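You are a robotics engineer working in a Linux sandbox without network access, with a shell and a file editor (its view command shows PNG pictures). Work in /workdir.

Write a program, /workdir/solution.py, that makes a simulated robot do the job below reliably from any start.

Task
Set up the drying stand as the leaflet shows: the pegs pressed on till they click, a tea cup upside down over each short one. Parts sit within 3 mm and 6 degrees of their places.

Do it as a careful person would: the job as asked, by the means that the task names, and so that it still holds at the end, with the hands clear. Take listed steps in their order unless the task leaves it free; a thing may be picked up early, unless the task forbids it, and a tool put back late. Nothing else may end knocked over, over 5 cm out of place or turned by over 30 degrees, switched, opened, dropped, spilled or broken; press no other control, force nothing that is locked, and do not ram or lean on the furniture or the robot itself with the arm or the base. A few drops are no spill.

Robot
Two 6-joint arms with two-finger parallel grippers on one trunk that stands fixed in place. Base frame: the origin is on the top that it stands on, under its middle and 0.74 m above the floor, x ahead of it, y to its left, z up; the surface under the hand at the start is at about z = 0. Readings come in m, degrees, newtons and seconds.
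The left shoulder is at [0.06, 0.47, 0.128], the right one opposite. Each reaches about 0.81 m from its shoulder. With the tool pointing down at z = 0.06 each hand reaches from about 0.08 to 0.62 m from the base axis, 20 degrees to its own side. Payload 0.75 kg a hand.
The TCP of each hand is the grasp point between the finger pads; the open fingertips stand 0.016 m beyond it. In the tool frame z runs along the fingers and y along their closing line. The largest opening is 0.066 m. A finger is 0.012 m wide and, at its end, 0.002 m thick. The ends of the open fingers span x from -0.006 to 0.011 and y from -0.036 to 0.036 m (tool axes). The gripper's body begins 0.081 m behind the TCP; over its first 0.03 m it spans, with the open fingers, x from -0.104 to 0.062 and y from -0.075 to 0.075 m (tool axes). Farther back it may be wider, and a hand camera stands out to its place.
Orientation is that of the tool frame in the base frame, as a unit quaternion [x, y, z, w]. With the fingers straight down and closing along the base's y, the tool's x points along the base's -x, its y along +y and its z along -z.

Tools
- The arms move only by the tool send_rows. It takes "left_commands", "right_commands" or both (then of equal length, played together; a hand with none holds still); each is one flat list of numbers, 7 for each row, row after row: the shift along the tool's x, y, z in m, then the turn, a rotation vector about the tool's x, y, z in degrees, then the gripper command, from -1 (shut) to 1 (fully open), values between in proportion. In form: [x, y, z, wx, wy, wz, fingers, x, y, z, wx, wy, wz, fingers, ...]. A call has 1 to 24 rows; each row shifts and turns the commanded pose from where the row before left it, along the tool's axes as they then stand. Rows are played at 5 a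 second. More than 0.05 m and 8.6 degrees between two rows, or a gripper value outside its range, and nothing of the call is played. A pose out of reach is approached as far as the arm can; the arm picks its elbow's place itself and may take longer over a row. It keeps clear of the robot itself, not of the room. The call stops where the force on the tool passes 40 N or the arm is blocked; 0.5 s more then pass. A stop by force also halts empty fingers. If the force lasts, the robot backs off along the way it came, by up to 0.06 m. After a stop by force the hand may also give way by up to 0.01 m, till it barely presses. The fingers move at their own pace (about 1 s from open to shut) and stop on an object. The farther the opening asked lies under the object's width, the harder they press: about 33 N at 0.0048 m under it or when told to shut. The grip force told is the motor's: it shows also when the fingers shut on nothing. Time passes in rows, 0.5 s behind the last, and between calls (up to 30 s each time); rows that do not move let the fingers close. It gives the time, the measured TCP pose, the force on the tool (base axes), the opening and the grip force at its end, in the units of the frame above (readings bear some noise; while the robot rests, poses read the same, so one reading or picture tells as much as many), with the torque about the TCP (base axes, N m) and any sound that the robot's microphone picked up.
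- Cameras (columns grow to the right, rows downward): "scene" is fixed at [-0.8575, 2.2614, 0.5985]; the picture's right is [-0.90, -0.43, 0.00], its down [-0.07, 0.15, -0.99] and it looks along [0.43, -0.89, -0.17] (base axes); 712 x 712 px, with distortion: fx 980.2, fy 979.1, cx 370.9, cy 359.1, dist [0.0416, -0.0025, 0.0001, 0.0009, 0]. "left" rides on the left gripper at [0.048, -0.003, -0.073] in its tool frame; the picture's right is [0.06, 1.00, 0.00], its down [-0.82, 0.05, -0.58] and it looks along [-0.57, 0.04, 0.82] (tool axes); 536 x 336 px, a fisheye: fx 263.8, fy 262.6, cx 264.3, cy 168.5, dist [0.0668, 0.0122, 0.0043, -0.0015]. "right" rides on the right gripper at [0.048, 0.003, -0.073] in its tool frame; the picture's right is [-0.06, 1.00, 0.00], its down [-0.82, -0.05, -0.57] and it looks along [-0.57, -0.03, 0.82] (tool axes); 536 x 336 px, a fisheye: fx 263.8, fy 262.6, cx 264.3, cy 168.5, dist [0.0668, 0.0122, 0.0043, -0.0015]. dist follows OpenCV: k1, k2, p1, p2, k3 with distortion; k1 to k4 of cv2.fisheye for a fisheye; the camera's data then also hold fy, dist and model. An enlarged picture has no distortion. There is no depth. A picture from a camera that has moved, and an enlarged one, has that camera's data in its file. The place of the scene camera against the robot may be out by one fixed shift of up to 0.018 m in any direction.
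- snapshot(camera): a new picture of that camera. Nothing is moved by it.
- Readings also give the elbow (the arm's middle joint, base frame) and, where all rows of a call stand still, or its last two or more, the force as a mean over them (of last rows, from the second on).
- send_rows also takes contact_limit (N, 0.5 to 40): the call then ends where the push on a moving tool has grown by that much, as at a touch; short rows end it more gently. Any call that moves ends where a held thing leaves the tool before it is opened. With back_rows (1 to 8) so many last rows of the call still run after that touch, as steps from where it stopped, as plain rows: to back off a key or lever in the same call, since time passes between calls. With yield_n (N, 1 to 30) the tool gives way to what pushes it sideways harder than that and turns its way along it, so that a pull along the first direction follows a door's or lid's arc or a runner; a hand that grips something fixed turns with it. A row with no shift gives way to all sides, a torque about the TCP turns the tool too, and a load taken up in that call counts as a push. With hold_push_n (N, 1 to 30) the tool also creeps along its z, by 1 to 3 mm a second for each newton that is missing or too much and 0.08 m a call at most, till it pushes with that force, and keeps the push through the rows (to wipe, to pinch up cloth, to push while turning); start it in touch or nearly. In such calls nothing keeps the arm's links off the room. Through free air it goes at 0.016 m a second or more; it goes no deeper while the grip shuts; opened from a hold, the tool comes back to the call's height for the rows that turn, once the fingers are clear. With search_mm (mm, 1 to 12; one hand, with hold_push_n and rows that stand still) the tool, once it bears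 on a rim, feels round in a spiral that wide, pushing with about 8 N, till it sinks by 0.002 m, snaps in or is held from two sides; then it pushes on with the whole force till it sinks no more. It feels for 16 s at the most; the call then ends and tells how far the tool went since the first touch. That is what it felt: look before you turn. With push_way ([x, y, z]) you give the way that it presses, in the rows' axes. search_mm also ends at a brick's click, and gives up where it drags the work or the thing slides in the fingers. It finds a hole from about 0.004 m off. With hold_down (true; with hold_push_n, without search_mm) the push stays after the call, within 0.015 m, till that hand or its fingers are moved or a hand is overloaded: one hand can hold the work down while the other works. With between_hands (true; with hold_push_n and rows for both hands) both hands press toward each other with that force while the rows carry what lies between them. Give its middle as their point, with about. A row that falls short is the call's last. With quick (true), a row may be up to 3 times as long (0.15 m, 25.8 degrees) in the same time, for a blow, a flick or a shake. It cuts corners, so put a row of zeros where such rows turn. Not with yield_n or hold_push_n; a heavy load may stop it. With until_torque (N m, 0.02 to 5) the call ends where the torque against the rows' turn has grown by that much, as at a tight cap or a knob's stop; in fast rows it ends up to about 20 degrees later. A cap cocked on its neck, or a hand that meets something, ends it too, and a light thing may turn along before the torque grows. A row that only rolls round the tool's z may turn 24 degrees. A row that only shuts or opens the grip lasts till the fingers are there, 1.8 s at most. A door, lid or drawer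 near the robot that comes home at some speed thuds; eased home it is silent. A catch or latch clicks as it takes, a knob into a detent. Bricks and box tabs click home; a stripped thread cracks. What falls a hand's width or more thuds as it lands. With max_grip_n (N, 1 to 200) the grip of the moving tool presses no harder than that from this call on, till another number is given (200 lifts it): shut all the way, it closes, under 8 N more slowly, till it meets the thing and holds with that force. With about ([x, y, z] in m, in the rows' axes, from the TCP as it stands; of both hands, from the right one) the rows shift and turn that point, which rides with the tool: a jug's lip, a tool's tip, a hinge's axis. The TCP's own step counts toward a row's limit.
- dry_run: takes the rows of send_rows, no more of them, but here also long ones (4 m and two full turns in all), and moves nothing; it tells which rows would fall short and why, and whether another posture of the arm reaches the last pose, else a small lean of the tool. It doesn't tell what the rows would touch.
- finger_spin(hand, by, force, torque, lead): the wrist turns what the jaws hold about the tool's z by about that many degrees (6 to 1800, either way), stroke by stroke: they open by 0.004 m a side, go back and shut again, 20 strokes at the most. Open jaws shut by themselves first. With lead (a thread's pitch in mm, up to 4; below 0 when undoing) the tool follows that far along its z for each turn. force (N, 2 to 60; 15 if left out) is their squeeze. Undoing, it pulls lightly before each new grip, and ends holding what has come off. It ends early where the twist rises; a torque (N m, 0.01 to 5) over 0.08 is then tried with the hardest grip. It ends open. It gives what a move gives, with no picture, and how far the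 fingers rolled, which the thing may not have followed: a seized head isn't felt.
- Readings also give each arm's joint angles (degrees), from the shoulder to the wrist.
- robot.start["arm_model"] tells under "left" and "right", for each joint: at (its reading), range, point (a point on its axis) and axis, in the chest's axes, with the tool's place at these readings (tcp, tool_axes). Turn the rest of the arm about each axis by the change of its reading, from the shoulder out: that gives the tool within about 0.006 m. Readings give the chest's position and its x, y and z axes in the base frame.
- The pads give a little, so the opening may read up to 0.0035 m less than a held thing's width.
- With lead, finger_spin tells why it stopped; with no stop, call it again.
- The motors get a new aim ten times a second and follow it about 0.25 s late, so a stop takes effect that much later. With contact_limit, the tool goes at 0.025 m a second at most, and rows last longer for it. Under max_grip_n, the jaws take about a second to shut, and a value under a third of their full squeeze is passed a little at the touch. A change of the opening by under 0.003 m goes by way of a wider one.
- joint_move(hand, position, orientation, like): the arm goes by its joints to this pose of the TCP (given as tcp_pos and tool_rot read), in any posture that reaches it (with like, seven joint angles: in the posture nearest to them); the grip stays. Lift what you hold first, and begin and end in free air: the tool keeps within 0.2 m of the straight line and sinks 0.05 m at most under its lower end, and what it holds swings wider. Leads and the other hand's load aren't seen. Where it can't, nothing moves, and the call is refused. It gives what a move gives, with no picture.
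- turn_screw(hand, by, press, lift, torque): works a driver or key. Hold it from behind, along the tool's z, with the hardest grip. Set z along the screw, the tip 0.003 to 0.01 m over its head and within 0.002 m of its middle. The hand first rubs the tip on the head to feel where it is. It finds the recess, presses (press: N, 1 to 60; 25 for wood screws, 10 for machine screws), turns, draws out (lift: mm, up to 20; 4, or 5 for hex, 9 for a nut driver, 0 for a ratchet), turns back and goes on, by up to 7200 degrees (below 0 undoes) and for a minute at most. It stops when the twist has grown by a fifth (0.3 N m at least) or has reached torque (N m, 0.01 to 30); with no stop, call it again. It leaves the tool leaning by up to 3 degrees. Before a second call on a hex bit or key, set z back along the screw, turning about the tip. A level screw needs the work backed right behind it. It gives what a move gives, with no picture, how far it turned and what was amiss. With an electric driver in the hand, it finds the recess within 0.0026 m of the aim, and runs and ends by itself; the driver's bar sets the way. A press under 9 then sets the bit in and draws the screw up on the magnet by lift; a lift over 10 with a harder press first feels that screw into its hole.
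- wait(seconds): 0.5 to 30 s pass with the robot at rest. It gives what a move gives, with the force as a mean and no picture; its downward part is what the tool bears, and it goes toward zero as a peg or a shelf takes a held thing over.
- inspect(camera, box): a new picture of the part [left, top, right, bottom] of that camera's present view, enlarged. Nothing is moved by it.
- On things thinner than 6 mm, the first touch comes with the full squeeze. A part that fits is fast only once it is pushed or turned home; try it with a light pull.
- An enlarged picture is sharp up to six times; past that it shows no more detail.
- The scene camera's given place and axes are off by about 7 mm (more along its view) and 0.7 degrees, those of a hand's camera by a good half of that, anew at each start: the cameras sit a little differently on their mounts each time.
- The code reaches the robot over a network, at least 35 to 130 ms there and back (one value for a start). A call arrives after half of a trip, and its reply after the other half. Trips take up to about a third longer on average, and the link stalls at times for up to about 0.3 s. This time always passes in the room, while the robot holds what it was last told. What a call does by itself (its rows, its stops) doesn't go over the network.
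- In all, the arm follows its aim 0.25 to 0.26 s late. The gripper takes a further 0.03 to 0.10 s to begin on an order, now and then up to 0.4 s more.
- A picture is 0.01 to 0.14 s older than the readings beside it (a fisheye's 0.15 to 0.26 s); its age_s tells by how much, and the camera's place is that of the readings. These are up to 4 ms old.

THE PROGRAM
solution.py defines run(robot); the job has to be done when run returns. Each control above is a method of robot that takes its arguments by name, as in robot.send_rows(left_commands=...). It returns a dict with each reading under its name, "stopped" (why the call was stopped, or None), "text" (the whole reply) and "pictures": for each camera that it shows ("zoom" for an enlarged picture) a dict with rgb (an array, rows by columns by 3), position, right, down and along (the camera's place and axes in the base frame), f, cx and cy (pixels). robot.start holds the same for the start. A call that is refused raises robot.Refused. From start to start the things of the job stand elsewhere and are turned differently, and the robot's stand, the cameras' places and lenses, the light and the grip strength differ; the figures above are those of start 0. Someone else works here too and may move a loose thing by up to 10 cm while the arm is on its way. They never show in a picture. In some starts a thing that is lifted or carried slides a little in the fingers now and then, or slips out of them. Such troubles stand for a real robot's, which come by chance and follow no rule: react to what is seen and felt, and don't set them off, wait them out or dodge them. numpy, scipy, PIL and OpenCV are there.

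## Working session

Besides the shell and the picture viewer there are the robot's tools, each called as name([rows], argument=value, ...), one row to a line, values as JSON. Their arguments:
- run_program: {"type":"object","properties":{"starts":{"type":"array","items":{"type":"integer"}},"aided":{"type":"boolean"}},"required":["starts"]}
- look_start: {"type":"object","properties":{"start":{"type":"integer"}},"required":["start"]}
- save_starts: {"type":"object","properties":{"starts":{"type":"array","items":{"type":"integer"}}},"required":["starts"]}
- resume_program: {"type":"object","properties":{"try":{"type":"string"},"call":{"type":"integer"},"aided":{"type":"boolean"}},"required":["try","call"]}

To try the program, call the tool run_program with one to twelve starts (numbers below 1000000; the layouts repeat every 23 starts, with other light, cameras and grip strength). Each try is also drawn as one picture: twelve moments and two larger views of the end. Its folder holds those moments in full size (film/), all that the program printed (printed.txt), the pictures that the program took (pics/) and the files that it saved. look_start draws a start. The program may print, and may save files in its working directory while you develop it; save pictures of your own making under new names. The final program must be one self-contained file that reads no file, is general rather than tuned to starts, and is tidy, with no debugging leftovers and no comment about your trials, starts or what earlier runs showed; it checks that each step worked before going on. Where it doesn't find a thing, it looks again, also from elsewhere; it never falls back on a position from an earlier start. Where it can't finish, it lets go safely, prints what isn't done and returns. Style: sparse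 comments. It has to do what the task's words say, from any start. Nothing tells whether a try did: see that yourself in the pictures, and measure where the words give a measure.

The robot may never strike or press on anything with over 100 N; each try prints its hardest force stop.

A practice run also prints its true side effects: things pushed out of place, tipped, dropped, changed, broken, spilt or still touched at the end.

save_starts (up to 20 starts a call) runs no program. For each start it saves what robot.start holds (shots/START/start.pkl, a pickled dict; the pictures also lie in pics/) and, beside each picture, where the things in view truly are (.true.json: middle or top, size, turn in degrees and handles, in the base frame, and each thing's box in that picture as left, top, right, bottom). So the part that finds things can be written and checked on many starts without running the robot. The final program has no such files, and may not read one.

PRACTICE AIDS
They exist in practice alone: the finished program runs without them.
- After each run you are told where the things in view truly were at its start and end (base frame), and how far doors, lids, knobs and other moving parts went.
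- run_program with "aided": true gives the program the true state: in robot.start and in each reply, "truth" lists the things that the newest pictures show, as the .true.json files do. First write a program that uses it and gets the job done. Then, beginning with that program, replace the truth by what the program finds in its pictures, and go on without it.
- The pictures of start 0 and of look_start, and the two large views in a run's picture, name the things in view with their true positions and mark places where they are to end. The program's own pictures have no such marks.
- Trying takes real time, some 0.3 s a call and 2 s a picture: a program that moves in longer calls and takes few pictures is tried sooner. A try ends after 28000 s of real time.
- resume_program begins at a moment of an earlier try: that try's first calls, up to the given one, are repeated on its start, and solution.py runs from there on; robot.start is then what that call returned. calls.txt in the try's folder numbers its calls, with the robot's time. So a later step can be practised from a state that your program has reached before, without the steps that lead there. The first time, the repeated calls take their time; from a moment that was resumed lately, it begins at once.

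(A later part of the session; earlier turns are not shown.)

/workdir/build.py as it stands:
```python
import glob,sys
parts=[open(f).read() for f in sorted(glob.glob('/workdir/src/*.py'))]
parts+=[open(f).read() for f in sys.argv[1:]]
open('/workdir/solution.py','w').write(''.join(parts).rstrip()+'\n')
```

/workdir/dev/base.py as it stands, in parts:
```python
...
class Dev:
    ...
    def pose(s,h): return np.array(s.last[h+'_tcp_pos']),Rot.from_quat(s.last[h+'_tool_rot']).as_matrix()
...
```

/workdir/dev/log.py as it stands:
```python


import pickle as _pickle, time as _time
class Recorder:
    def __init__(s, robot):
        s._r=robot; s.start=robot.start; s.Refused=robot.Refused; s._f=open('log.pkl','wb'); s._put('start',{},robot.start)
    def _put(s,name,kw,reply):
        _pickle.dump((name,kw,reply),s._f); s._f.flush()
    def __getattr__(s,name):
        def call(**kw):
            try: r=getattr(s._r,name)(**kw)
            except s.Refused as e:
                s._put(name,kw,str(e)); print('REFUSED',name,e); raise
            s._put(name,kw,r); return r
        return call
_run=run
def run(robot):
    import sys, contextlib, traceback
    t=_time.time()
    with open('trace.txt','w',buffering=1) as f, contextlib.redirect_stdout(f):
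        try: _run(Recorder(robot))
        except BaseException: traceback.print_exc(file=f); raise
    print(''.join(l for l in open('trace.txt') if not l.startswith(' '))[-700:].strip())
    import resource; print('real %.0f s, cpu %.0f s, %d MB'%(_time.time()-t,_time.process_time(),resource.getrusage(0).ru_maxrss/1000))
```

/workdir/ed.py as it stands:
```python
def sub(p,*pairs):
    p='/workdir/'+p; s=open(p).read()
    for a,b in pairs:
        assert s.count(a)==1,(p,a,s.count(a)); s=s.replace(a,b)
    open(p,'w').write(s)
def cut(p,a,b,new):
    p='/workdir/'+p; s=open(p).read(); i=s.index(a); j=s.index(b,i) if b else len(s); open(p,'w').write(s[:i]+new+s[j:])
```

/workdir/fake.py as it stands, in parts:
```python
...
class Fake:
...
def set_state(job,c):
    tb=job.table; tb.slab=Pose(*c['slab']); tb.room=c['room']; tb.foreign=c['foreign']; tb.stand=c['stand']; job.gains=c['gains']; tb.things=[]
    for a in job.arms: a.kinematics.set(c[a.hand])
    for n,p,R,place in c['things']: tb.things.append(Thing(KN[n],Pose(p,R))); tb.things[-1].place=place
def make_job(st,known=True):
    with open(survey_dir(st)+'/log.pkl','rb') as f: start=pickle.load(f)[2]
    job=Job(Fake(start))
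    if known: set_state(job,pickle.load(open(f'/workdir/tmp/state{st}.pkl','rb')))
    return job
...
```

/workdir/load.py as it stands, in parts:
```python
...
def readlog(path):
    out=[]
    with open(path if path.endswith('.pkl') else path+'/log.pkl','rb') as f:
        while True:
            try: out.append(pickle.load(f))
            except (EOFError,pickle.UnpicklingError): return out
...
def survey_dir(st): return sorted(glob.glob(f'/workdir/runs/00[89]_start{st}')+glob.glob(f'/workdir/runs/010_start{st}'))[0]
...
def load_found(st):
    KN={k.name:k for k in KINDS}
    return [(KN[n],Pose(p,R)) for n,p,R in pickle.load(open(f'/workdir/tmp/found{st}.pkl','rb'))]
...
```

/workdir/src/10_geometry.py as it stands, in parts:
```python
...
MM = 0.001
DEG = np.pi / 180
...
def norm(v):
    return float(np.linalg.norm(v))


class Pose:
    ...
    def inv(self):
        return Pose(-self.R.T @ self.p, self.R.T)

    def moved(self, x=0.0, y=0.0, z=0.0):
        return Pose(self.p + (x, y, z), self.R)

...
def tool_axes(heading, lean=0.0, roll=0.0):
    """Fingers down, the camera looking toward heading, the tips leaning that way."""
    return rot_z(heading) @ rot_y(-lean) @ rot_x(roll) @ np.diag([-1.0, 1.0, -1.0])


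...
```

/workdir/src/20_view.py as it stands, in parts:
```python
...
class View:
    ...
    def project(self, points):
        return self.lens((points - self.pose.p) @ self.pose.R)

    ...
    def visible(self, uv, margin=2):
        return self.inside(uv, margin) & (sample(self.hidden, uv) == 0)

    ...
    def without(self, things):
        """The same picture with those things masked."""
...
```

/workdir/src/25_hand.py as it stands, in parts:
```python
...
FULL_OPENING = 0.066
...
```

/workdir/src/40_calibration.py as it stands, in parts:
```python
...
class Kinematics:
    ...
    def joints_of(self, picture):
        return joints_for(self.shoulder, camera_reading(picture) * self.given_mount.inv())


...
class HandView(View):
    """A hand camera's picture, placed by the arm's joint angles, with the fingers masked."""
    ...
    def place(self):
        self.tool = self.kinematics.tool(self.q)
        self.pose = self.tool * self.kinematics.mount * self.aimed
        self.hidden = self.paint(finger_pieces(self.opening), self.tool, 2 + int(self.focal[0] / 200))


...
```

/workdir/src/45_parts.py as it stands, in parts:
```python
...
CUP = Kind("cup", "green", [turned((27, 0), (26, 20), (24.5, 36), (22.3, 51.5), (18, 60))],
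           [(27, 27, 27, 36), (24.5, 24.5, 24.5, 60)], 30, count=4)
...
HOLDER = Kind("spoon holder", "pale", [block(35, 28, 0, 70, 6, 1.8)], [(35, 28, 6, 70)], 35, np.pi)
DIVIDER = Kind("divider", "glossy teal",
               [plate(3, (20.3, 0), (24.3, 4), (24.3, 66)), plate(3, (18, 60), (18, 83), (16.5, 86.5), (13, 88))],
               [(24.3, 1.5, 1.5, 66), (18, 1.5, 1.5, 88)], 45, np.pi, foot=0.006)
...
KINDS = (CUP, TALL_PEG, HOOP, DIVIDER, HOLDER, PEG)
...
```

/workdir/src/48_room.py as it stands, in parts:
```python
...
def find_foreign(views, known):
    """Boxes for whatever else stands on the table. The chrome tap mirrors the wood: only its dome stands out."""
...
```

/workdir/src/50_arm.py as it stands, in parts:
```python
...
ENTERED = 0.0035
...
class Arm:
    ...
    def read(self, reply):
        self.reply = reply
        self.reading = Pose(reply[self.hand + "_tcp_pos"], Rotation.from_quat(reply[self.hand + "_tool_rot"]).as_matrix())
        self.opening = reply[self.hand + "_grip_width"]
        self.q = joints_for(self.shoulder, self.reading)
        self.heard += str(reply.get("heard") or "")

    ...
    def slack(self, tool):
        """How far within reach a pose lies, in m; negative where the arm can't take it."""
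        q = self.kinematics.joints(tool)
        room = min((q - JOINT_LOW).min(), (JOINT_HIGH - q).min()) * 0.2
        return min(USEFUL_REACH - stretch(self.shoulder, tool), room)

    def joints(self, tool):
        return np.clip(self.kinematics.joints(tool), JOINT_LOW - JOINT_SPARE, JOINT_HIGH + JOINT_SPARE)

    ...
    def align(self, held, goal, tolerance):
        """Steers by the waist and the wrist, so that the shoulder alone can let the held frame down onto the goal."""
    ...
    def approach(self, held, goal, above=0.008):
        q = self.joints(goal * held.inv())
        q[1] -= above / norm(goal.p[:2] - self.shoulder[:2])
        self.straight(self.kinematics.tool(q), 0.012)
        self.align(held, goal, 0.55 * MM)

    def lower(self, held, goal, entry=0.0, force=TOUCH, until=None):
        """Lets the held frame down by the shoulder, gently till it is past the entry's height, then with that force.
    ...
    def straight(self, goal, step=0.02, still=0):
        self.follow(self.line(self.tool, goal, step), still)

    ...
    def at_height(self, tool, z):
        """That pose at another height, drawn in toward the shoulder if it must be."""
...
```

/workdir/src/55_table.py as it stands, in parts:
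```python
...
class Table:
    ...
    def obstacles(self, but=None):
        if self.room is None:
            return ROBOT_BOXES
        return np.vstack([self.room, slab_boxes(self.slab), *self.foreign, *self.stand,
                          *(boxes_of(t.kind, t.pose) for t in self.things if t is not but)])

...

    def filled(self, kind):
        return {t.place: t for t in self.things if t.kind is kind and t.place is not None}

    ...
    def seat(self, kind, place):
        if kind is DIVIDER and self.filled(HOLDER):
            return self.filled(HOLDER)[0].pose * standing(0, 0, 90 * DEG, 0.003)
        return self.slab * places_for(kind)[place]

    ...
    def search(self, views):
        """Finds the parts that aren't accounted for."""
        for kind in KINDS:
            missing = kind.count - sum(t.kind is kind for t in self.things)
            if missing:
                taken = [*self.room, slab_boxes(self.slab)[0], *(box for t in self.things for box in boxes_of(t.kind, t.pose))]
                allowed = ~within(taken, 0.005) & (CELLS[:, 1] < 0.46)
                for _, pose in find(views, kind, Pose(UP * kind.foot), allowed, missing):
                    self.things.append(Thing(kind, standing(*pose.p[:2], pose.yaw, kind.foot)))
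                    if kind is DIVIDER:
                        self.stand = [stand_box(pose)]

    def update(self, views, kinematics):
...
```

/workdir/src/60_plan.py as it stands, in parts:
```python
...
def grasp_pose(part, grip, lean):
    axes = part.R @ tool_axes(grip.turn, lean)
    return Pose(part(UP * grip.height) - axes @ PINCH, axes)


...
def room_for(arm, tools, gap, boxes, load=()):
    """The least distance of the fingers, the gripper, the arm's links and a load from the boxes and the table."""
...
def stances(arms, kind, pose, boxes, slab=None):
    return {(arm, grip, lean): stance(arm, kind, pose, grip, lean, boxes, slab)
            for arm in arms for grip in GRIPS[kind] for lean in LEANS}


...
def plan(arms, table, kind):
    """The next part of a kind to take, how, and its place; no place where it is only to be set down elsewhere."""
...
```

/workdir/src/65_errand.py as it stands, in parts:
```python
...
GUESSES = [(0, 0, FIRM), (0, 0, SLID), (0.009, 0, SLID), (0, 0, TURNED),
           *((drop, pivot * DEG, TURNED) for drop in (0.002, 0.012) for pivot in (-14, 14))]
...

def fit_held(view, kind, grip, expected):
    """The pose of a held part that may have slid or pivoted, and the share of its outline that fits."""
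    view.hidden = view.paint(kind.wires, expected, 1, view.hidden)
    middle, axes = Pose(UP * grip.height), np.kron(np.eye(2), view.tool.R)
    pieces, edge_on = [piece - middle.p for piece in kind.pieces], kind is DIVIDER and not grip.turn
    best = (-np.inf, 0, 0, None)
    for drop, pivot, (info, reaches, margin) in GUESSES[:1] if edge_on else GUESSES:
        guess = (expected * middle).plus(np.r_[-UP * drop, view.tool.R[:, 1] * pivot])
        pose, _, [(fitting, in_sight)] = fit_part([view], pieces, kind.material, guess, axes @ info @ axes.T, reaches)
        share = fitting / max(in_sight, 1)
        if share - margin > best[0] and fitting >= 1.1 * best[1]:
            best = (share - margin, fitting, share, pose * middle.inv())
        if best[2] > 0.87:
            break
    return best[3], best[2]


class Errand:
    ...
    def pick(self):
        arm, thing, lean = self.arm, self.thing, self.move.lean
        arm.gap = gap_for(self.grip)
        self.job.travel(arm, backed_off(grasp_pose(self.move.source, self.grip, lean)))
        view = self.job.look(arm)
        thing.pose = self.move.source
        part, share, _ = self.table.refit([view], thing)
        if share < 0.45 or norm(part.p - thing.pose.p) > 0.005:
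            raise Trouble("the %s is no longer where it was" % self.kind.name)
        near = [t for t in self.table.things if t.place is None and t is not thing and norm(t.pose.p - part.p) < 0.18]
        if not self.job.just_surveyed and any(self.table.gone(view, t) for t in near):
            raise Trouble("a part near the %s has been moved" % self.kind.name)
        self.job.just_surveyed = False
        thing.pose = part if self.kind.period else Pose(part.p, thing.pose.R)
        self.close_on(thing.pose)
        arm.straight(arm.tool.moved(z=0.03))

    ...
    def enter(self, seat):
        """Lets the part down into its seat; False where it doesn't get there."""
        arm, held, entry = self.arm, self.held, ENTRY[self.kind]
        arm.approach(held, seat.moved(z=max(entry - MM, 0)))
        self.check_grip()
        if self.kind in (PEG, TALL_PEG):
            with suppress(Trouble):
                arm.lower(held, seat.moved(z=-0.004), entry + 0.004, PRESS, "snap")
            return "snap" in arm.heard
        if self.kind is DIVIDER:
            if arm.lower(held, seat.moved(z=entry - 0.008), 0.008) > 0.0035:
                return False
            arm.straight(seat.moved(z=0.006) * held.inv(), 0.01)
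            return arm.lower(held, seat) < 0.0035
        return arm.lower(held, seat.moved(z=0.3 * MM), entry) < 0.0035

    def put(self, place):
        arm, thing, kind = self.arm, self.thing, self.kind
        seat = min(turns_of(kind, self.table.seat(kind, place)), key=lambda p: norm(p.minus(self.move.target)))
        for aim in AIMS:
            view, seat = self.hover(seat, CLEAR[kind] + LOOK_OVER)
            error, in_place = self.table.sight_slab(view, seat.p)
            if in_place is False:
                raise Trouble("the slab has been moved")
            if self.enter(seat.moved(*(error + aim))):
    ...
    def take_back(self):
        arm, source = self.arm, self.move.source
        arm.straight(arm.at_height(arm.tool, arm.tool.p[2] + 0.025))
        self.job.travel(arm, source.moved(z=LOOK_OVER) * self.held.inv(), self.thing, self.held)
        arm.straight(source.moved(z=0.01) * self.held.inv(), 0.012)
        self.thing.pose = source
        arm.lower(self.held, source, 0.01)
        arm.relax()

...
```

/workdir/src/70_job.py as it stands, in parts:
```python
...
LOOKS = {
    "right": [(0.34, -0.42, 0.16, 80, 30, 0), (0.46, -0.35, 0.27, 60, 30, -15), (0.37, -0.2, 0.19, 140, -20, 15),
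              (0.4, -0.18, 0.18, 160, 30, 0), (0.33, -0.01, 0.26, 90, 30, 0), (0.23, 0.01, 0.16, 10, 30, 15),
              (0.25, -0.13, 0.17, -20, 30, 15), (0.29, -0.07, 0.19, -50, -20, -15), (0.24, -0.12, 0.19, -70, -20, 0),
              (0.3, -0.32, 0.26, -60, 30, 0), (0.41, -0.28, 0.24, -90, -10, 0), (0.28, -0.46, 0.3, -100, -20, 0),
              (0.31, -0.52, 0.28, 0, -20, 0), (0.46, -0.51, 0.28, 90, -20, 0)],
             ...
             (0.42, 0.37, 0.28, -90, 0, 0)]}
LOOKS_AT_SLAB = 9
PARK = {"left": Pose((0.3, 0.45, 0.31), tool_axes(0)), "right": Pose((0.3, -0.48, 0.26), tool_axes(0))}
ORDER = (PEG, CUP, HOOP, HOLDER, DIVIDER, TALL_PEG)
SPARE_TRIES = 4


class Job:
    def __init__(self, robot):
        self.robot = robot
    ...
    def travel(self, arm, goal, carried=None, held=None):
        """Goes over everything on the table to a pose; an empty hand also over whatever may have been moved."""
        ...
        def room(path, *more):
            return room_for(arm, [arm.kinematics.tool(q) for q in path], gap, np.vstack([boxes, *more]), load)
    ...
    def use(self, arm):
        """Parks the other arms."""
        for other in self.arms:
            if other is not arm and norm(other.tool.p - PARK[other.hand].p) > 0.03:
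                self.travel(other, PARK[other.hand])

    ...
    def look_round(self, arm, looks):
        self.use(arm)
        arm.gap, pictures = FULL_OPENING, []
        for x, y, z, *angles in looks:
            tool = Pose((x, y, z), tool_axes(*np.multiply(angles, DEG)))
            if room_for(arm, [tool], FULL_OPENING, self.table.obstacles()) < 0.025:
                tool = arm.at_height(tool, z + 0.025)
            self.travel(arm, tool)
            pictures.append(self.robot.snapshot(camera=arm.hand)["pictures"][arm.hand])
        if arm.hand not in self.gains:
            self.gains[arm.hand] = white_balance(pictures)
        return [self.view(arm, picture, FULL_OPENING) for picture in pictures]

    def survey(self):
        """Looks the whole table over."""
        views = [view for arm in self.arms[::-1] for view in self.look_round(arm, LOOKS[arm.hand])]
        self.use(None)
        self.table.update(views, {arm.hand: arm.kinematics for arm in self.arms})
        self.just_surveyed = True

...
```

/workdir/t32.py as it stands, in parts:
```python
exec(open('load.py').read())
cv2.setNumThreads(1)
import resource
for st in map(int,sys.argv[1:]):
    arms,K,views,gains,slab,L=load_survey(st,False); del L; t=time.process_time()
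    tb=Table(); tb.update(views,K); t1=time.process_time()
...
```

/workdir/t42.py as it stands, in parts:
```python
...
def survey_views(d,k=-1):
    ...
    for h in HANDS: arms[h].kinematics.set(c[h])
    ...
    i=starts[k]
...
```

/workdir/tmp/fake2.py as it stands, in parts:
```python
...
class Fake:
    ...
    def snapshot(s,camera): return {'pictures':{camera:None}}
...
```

```bash
cd /workdir; export OMP_NUM_THREADS=1 OPENBLAS_NUM_THREADS=1; python - <<'E'
from ed import *
s=open('src/47_finding.py').read().rstrip()+'\n\n\n'; open('src/47_finding.py','w').write(s)
sub('src/70_job.py',('LOOKS_AT_SLAB = 9\n','''LOOKS_AT_SLAB = 9
MORE_LOOKS = {
    "right": [(0.2, -0.27, 0.19, 150, -15, 0), (0.19, -0.14, 0.19, -150, -15, 0), (0.09, -0.25, 0.2, 110, -10, 0),
              (0.22, -0.3, 0.19, 0, 0, 0), (0.42, -0.52, 0.2, 0, 0, 0), (0.42, -0.55, 0.2, -70, -10, 0),
              (0.29, -0.58, 0.2, -120, -10, 0)],
    "left": [(0.19, 0.14, 0.22, 150, -15, 0), (0.2, 0.25, 0.24, -150, -15, 0), (0.09, 0.24, 0.22, -110, -10, 0),
             (0.4, 0.08, 0.22, 0, 0, 0), (0.43, 0.2, 0.24, 30, 0, 0), (0.3, 0.2, 0.24, 90, -10, 0)]}
'''))
cut('src/70_job.py','        """Looks the whole table over."""','        self.just_surveyed = True','''        """Looks the whole table over, and from further places if a part is still missing."""
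        views = []
        for looks in (LOOKS, MORE_LOOKS):
            views += [view for arm in self.arms[::-1] for view in self.look_round(arm, looks[arm.hand])]
            self.use(None)
            self.table.update(views, {arm.hand: arm.kinematics for arm in self.arms})
            if not any(map(self.table.missing, KINDS)):
                break
''')
sub('src/55_table.py',('''    def filled(self, kind):''','''    def missing(self, kind):
        return kind.count - sum(t.kind is kind for t in self.things)

    def filled(self, kind):'''),
('''            missing = kind.count - sum(t.kind is kind for t in self.things)
            if missing:
''','''            if self.missing(kind):
'''),("allowed, missing):","allowed, self.missing(kind)):"))
sub('src/65_errand.py',
('''        if self.kind is DIVIDER:
            if arm.lower(held, seat.moved(z=entry - 0.008), 0.008) > 0.0035:
                return False
            arm.straight(seat.moved(z=0.006) * held.inv(), 0.01)
            return arm.lower(held, seat) < 0.0035
        return arm.lower(held, seat.moved(z=0.3 * MM), entry) < 0.0035
''','''        if self.kind is DIVIDER:
            return arm.lower(held, seat.moved(z=entry - 0.008), 0.008) < ENTERED and self.slide_home(seat)
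        if self.kind is CUP:
            arm.lower(held, seat.moved(z=MM))
            arm.align(held, seat, 0.55 * MM)
        return arm.lower(held, seat.moved(z=0.3 * MM), entry) < ENTERED

    def slide_home(self, seat):
        """Follows the grooves down in stages; a divider that has slid in the fingers gets there early."""
        for height in (0.041, 0.027, 0.013):
            self.arm.straight(seat.moved(z=height) * self.held.inv(), 0.01)
            if (self.arm.tool * self.held).p[2] > seat.p[2] + height + 0.006:
                return False
        return self.arm.lower(self.held, seat) < 0.013
'''),
('''        if share < 0.45 or norm(part.p - thing.pose.p) > 0.005:''','''        if share < 0.45 or norm(part.p - thing.pose.p) > 0.008:'''),
('''        thing.pose = part if self.kind.period else Pose(part.p, thing.pose.R)
''','''        if not seen_edge_on(self.kind, self.grip):
            thing.pose = part if self.kind.period else Pose(part.p, thing.pose.R)
'''),
('''    pieces, edge_on = [piece - middle.p for piece in kind.pieces], kind is DIVIDER and not grip.turn
''','''    pieces = [piece - middle.p for piece in kind.pieces]
'''),
("GUESSES[:1] if edge_on else GUESSES","GUESSES[:1] if seen_edge_on(kind, grip) else GUESSES"),
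('''def fit_held(''','''def seen_edge_on(kind, grip):
    """Whether the hand's camera can't tell where the part is within its own plane."""
    return kind is DIVIDER and not grip.turn


def fit_held('''),
('''        arm.straight(source.moved(z=0.01) * self.held.inv(), 0.012)
        self.thing.pose = source
        arm.lower(self.held, source, 0.01)
''','''        entry = 0.016 if self.kind is DIVIDER else 0.004
        arm.approach(self.held, source.moved(z=entry))
        self.thing.pose = source
        arm.lower(self.held, source, entry)
'''))
E
cat > t44.py <<'E'
exec(open('fake.py').read().split("if __name__")[0])
job=make_job(0); L=readlog(survey_dir(0)); pic={kw['camera']:r['pictures'][kw['camera']] for n,kw,r in L if n=='snapshot'}
xs=np.arange(0.8,-0.1,-0.002); ys=np.arange(0.6,-0.8,-0.002); P=np.stack(np.broadcast_arrays(xs[:,None],ys[None],0.02),-1); ims=[]; W=0
for looks in (LOOKS,MORE_LOOKS):
    for a in job.arms:
        for x,y,z,*ang in looks[a.hand]:
            tool=Pose((x,y,z),tool_axes(*np.multiply(ang,DEG))); q=a.kinematics.joints(tool)
            v=HandView(pic[a.hand],1,a.hand,a.kinematics,a.kinematics.joints_of(pic[a.hand]),0.066); v.q=q; v.place()
            W=W+(v.visible(v.project(P))&(np.linalg.norm((P-v.pose.p)[...,:2],axis=2)<0.42))
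            if looks is MORE_LOOKS: print(a.hand,(x,y,z,*ang),'slack %.3f'%a.slack(tool),(q/DEG).round(),'room',min(round(room_for(a,[tool],0.066,make_job(st).table.obstacles()),3) for st in range(23)))
    im=cv2.applyColorMap(np.clip(W*30,0,255).astype(np.uint8),cv2.COLORMAP_JET)
    for st in range(23):
        for k,p in load_found(st): cv2.circle(im,(int((0.6-p.p[1])/0.002),int((0.8-p.p[0])/0.002)),2,(255,0,255),-1)
    ims.append(im)
cv2.imwrite('tmp/a.png',np.hstack(ims))
E
python t44.py
```

```text
left (0.19, 0.14, 0.22, 150, -15, 0) slack 0.105 [-74.  -8.  12.  11.  77. 135.] room 0.09
left (0.2, 0.25, 0.24, -150, -15, 0) slack 0.090 [-69. -18.  18.  15.  94.  83.] room 0.12
left (0.09, 0.24, 0.22, -110, -10, 0) slack 0.078 [-86. -18.  21.   4.  98.  25.] room 0.088
left (0.4, 0.08, 0.22, 0, 0, 0) slack -0.009 [-49.  38. -57.  -0. 110. -47.] room 0.11
left (0.43, 0.2, 0.24, 30, 0, 0) slack 0.031 [-36.  21. -31.  -0. 102. -65.] room 0.094
left (0.3, 0.2, 0.24, 90, -10, 0) slack 0.112 [ -44.   -5.    4.   -7.   85. -133.] room 0.087
right (0.2, -0.27, 0.19, 150, -15, 0) slack 0.129 [ 68. -21.  30. -15.  83. -79.] room 0.107
right (0.19, -0.14, 0.19, -150, -15, 0) slack 0.118 [  75.   -7.   17.  -11.   70. -131.] room 0.09
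right (0.09, -0.25, 0.2, 110, -10, 0) slack 0.096 [ 87. -19.  26.  -4.  92. -22.] room 0.096
right (0.22, -0.3, 0.19, 0, 0, 0) slack 0.130 [ 47. -23.  30.  -0.  83.  48.] room 0.107
right (0.42, -0.52, 0.2, 0, 0, 0) slack 0.124 [-7.  1.  4.  0. 85. -7.] room 0.06
right (0.42, -0.55, 0.2, -70, -10, 0) slack 0.100 [-16.   6.  -1.   8.  91.  54.] room -0.036
right (0.29, -0.58, 0.2, -120, -10, 0) slack 0.126 [-33. -19.  26.  10.  84.  87.] room -0.07
```

View /workdir/tmp/a.png

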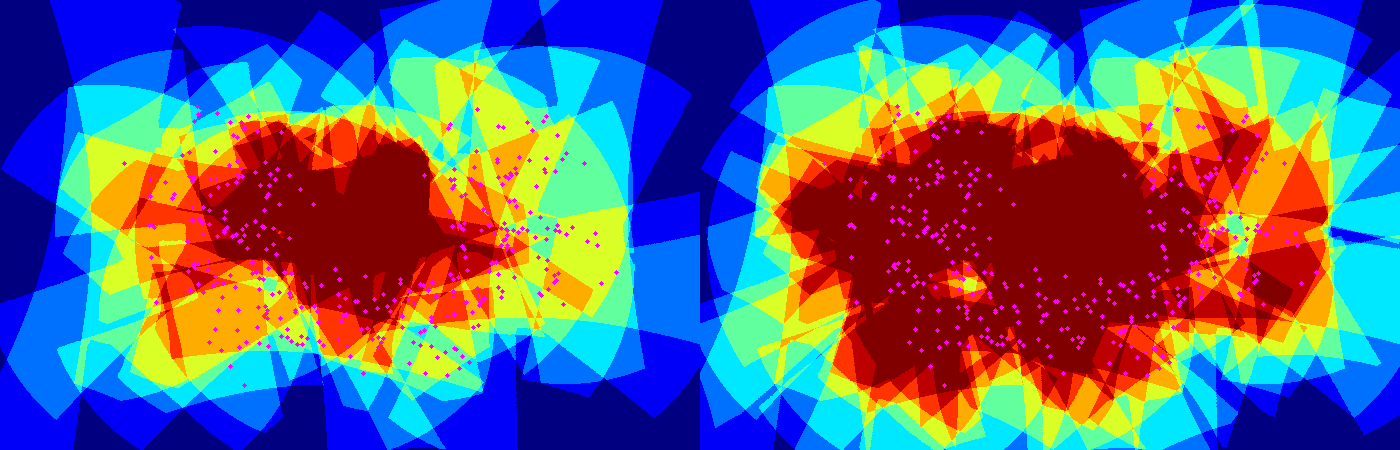

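```bash
cd /workdir; export OMP_NUM_THREADS=1 OPENBLAS_NUM_THREADS=1; python - <<'E'
from ed import *
sub('src/70_job.py',("(0.42, -0.55, 0.2, -70, -10, 0)","(0.42, -0.46, 0.21, -70, 0, 0)"),("(0.29, -0.58, 0.2, -120, -10, 0)","(0.3, -0.46, 0.21, -115, 0, 0)"),("(0.4, 0.08, 0.22, 0, 0, 0)","(0.39, 0.11, 0.22, 0, 0, 0)"),
('''            if room_for(arm, [tool], FULL_OPENING, self.table.obstacles()) < 0.025:
                tool = arm.at_height(tool, z + 0.025)
            self.travel(arm, tool)
            pictures.append(self.robot.snapshot(camera=arm.hand)["pictures"][arm.hand])
''','''            if room_for(arm, [tool], FULL_OPENING, boxes) < 0.025:
                tool = arm.at_height(tool, z + 0.025)
            if room_for(arm, [tool], FULL_OPENING, boxes) > 0.005:
                self.travel(arm, tool)
                pictures.append(self.robot.snapshot(camera=arm.hand)["pictures"][arm.hand])
'''),("        arm.gap, pictures = FULL_OPENING, []\n","        arm.gap, boxes, pictures = FULL_OPENING, self.table.obstacles(), []\n"))
E
python t44.py | cut -c1-110; (python t32.py 0 1 2 3 4 5 6 7 8 9 10 11 > tmp/o1 & python t32.py 12 13 14 15 16 17 18 19 20 21 22 > tmp/o2; wait); cat tmp/o1 tmp/o2 | tr '\n' ';'
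```

```text
left (0.19, 0.14, 0.22, 150, -15, 0) slack 0.105 [-74.  -8.  12.  11.  77. 135.] room 0.09
left (0.2, 0.25, 0.24, -150, -15, 0) slack 0.090 [-69. -18.  18.  15.  94.  83.] room 0.12
left (0.09, 0.24, 0.22, -110, -10, 0) slack 0.078 [-86. -18.  21.   4.  98.  25.] room 0.088
left (0.39, 0.11, 0.22, 0, 0, 0) slack 0.016 [-47.  28. -39.  -0. 102. -46.] room 0.119
left (0.43, 0.2, 0.24, 30, 0, 0) slack 0.031 [-36.  21. -31.  -0. 102. -65.] room 0.094
left (0.3, 0.2, 0.24, 90, -10, 0) slack 0.112 [ -44.   -5.    4.   -7.   85. -133.] room 0.087
right (0.2, -0.27, 0.19, 150, -15, 0) slack 0.129 [ 68. -21.  30. -15.  83. -79.] room 0.107
right (0.19, -0.14, 0.19, -150, -15, 0) slack 0.118 [  75.   -7.   17.  -11.   70. -131.] room 0.09
right (0.09, -0.25, 0.2, 110, -10, 0) slack 0.096 [ 87. -19.  26.  -4.  92. -22.] room 0.096
right (0.22, -0.3, 0.19, 0, 0, 0) slack 0.130 [ 47. -23.  30.  -0.  83.  48.] room 0.107
right (0.42, -0.52, 0.2, 0, 0, 0) slack 0.124 [-7.  1.  4.  0. 85. -7.] room 0.06
right (0.42, -0.46, 0.21, -70, 0, 0) slack 0.117 [ 2.  0.  3.  0. 86. 73.] room 0.075
right (0.3, -0.46, 0.21, -115, 0, 0) slack 0.118 [  3. -22.  26.   0.  86. 119.] room 0.072
0 15 1.8 mm 8 33s 197 MB;1 15 1.9 mm 8 34s 253 MB;2 15 2.5 mm 8 34s 257 MB;3 15 2.3 mm 10 33s 257 MB;4 15 2.5 mm 10 33s 257 MB;5 15 2.4 mm 10 34s 257 MB;6 15 1.8 mm 8 32s 257 MB;7 15 1.6 mm 9 34s 259 MB;8 15 1.7 mm 10 41s 259 MB;9 15 1.9 mm 8 34s 259 MB;10 15 1.9 mm 10 31s 259 MB;11 15 1.7 mm 9 33s 259 MB;12 15 1.9 mm 6 34s 196 MB;13 15 1.8 mm 8 34s 255 MB;14 15 2.0 mm 8 34s 257 MB;15 15 2.0 mm 7 35s 259 MB;16 15 2.2 mm 12 32s 260 MB;17 15 1.5 mm 8 34s 260 MB;18 15 2.2 mm 9 32s 260 MB;19 15 2.4 mm 7 34s 260 MB;20 15 1.9 mm 10 43s 260 MB;21 15 1.7 mm 7 39s 260 MB;22 15 1.8 mm 10 33s 260 MB;
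```

```bash
cd /workdir; export OMP_NUM_THREADS=1 OPENBLAS_NUM_THREADS=1; cat > t45.py <<'E'
exec(open('t42.py').read().split("if __name__")[0].split('\n',1)[1]) if False else None
exec(open('fake.py').read().split("if __name__")[0])
exec(open('t42.py').read().split("if __name__")[0].split('\n',1)[1])
for d in sys.argv[1:]:
    V,c,arms=survey_views(d); job=Job(Fake(readlog(d)[0][2])); set_state(job,c); tb=job.table
    n=len(tb.things); tb.search(V); tb.foreign=[]; tb.foreign=find_foreign([v.without(tb.things) for v in V],tb.obstacles())
    print(d,[(t.kind.name,t.pose.p.round(3),round(t.pose.yaw/DEG)) for t in tb.things[n:]],len(tb.foreign))
    thing,m,place=plan(job.arms,tb,HOLDER); print(m.arm.hand,m.cost,m.lean/DEG,place,m.arm.kinematics.joints(grasp_pose(m.source,m.grip,m.lean))/DEG)
E
python t45.py runs/014_start60 runs/014_start63
```

```text
runs/014_start60 [('spoon holder', array([-0.02, -0.2 ,  0.  ]), 8)] 8
right 5.516469818821966 45.0 0 [131.79  12.62  30.86 -37.3   79.87 147.1 ]
runs/014_start63 [('spoon holder', array([-0.01, -0.21,  0.  ]), 58)] 8
right 7.496629256069863 45.0 0 [136.72  -9.5   59.24 -62.55  52.87 124.5 ]
```

```bash
cd /workdir; export OMP_NUM_THREADS=1 OPENBLAS_NUM_THREADS=1; cat >> t45.py <<'E'
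    S=stances(job.arms,HOLDER,thing.pose,tb.obstacles(thing)); T=stances(job.arms,HOLDER,tb.seat(HOLDER,0),tb.obstacles(thing),tb.slab)
    for k in S: print(k[0].hand,round(k[2]/DEG),'%.1f %.1f'%(S[k][0],T[k][0]),end=' | ')
    print(); print(tb.room.round(2)[-6:])
E
python t45.py runs/014_start60 runs/014_start63
```

```text
runs/014_start60 [('spoon holder', array([-0.02, -0.2 ,  0.  ]), 8)] 8
right 5.516469818821966 45.0 0 [131.79  12.62  30.86 -37.3   79.87 147.1 ]
left -28 100.0 100.0 | left -15 100.0 100.0 | left 0 100.0 100.0 | left 12 100.0 100.0 | left 24 100.0 100.0 | left 35 100.0 100.0 | left 45 100.0 100.0 | left 55 100.0 100.0 | right -28 0.3 100.0 | right -15 0.1 100.0 | right 0 0.0 100.0 | right 12 0.1 100.0 | right 24 0.2 100.0 | right 35 0.4 100.0 | right 45 0.6 3.0 | right 55 0.7 4.5 | 
[[-0.02  0.    0.    0.06  0.04  0.04  0.7   0.  ]
 [ 0.38  0.47  1.57  0.09  0.07  0.    0.12  0.  ]
 [ 0.57 -0.27  0.04  0.07  0.22  0.    0.13  1.82]
 [ 0.72 -0.26  0.04  0.07  0.22  0.    0.26  0.  ]
 [ 0.58  0.46 -0.    0.07  0.13  0.    0.13  1.82]
 [ 0.73  0.46 -0.    0.07  0.13  0.    0.26  0.  ]]
runs/014_start63 [('spoon holder', array([-0.01, -0.21,  0.  ]), 58)] 8
right 7.496629256069863 45.0 0 [136.72  -9.5   59.24 -62.55  52.87 124.5 ]
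left -28 100.0 100.0 | left -15 100.0 100.0 | left 0 100.0 100.0 | left 12 100.0 100.0 | left 24 100.0 100.0 | left 35 100.0 100.0 | left 45 100.0 100.0 | left 55 100.0 100.0 | right -28 0.6 100.0 | right -15 0.1 100.0 | right 0 0.0 100.0 | right 12 0.1 100.0 | right 24 0.4 100.0 | right 35 0.9 100.0 | right 45 1.6 4.0 | right 55 2.1 5.8 | 
[[ 0.06  0.47  0.    0.06  0.06  0.06  0.17  0.  ]
 [ 0.06 -0.47  0.    0.06  0.06  0.06  0.17  0.  ]
 [ 0.    0.    0.    0.06  0.06  0.06  0.04  0.  ]
 [-0.02  0.    0.    0.06  0.04  0.04  0.7   0.  ]
 [ 0.59 -0.11 -0.04  0.07  0.22  0.    0.13  1.82]
 [ 0.74 -0.12 -0.04  0.07  0.22  0.    0.26  0.  ]]
```

```bash
cd /workdir; python build.py dev/trace.py dev/log.py; python -c "import ast;ast.parse(open('solution.py').read())"; df -h /workdir | tail -1; du -sh runs
```

```text
/dev/vda        252G  4.4G   77G   6% /
2.9G	runs
```

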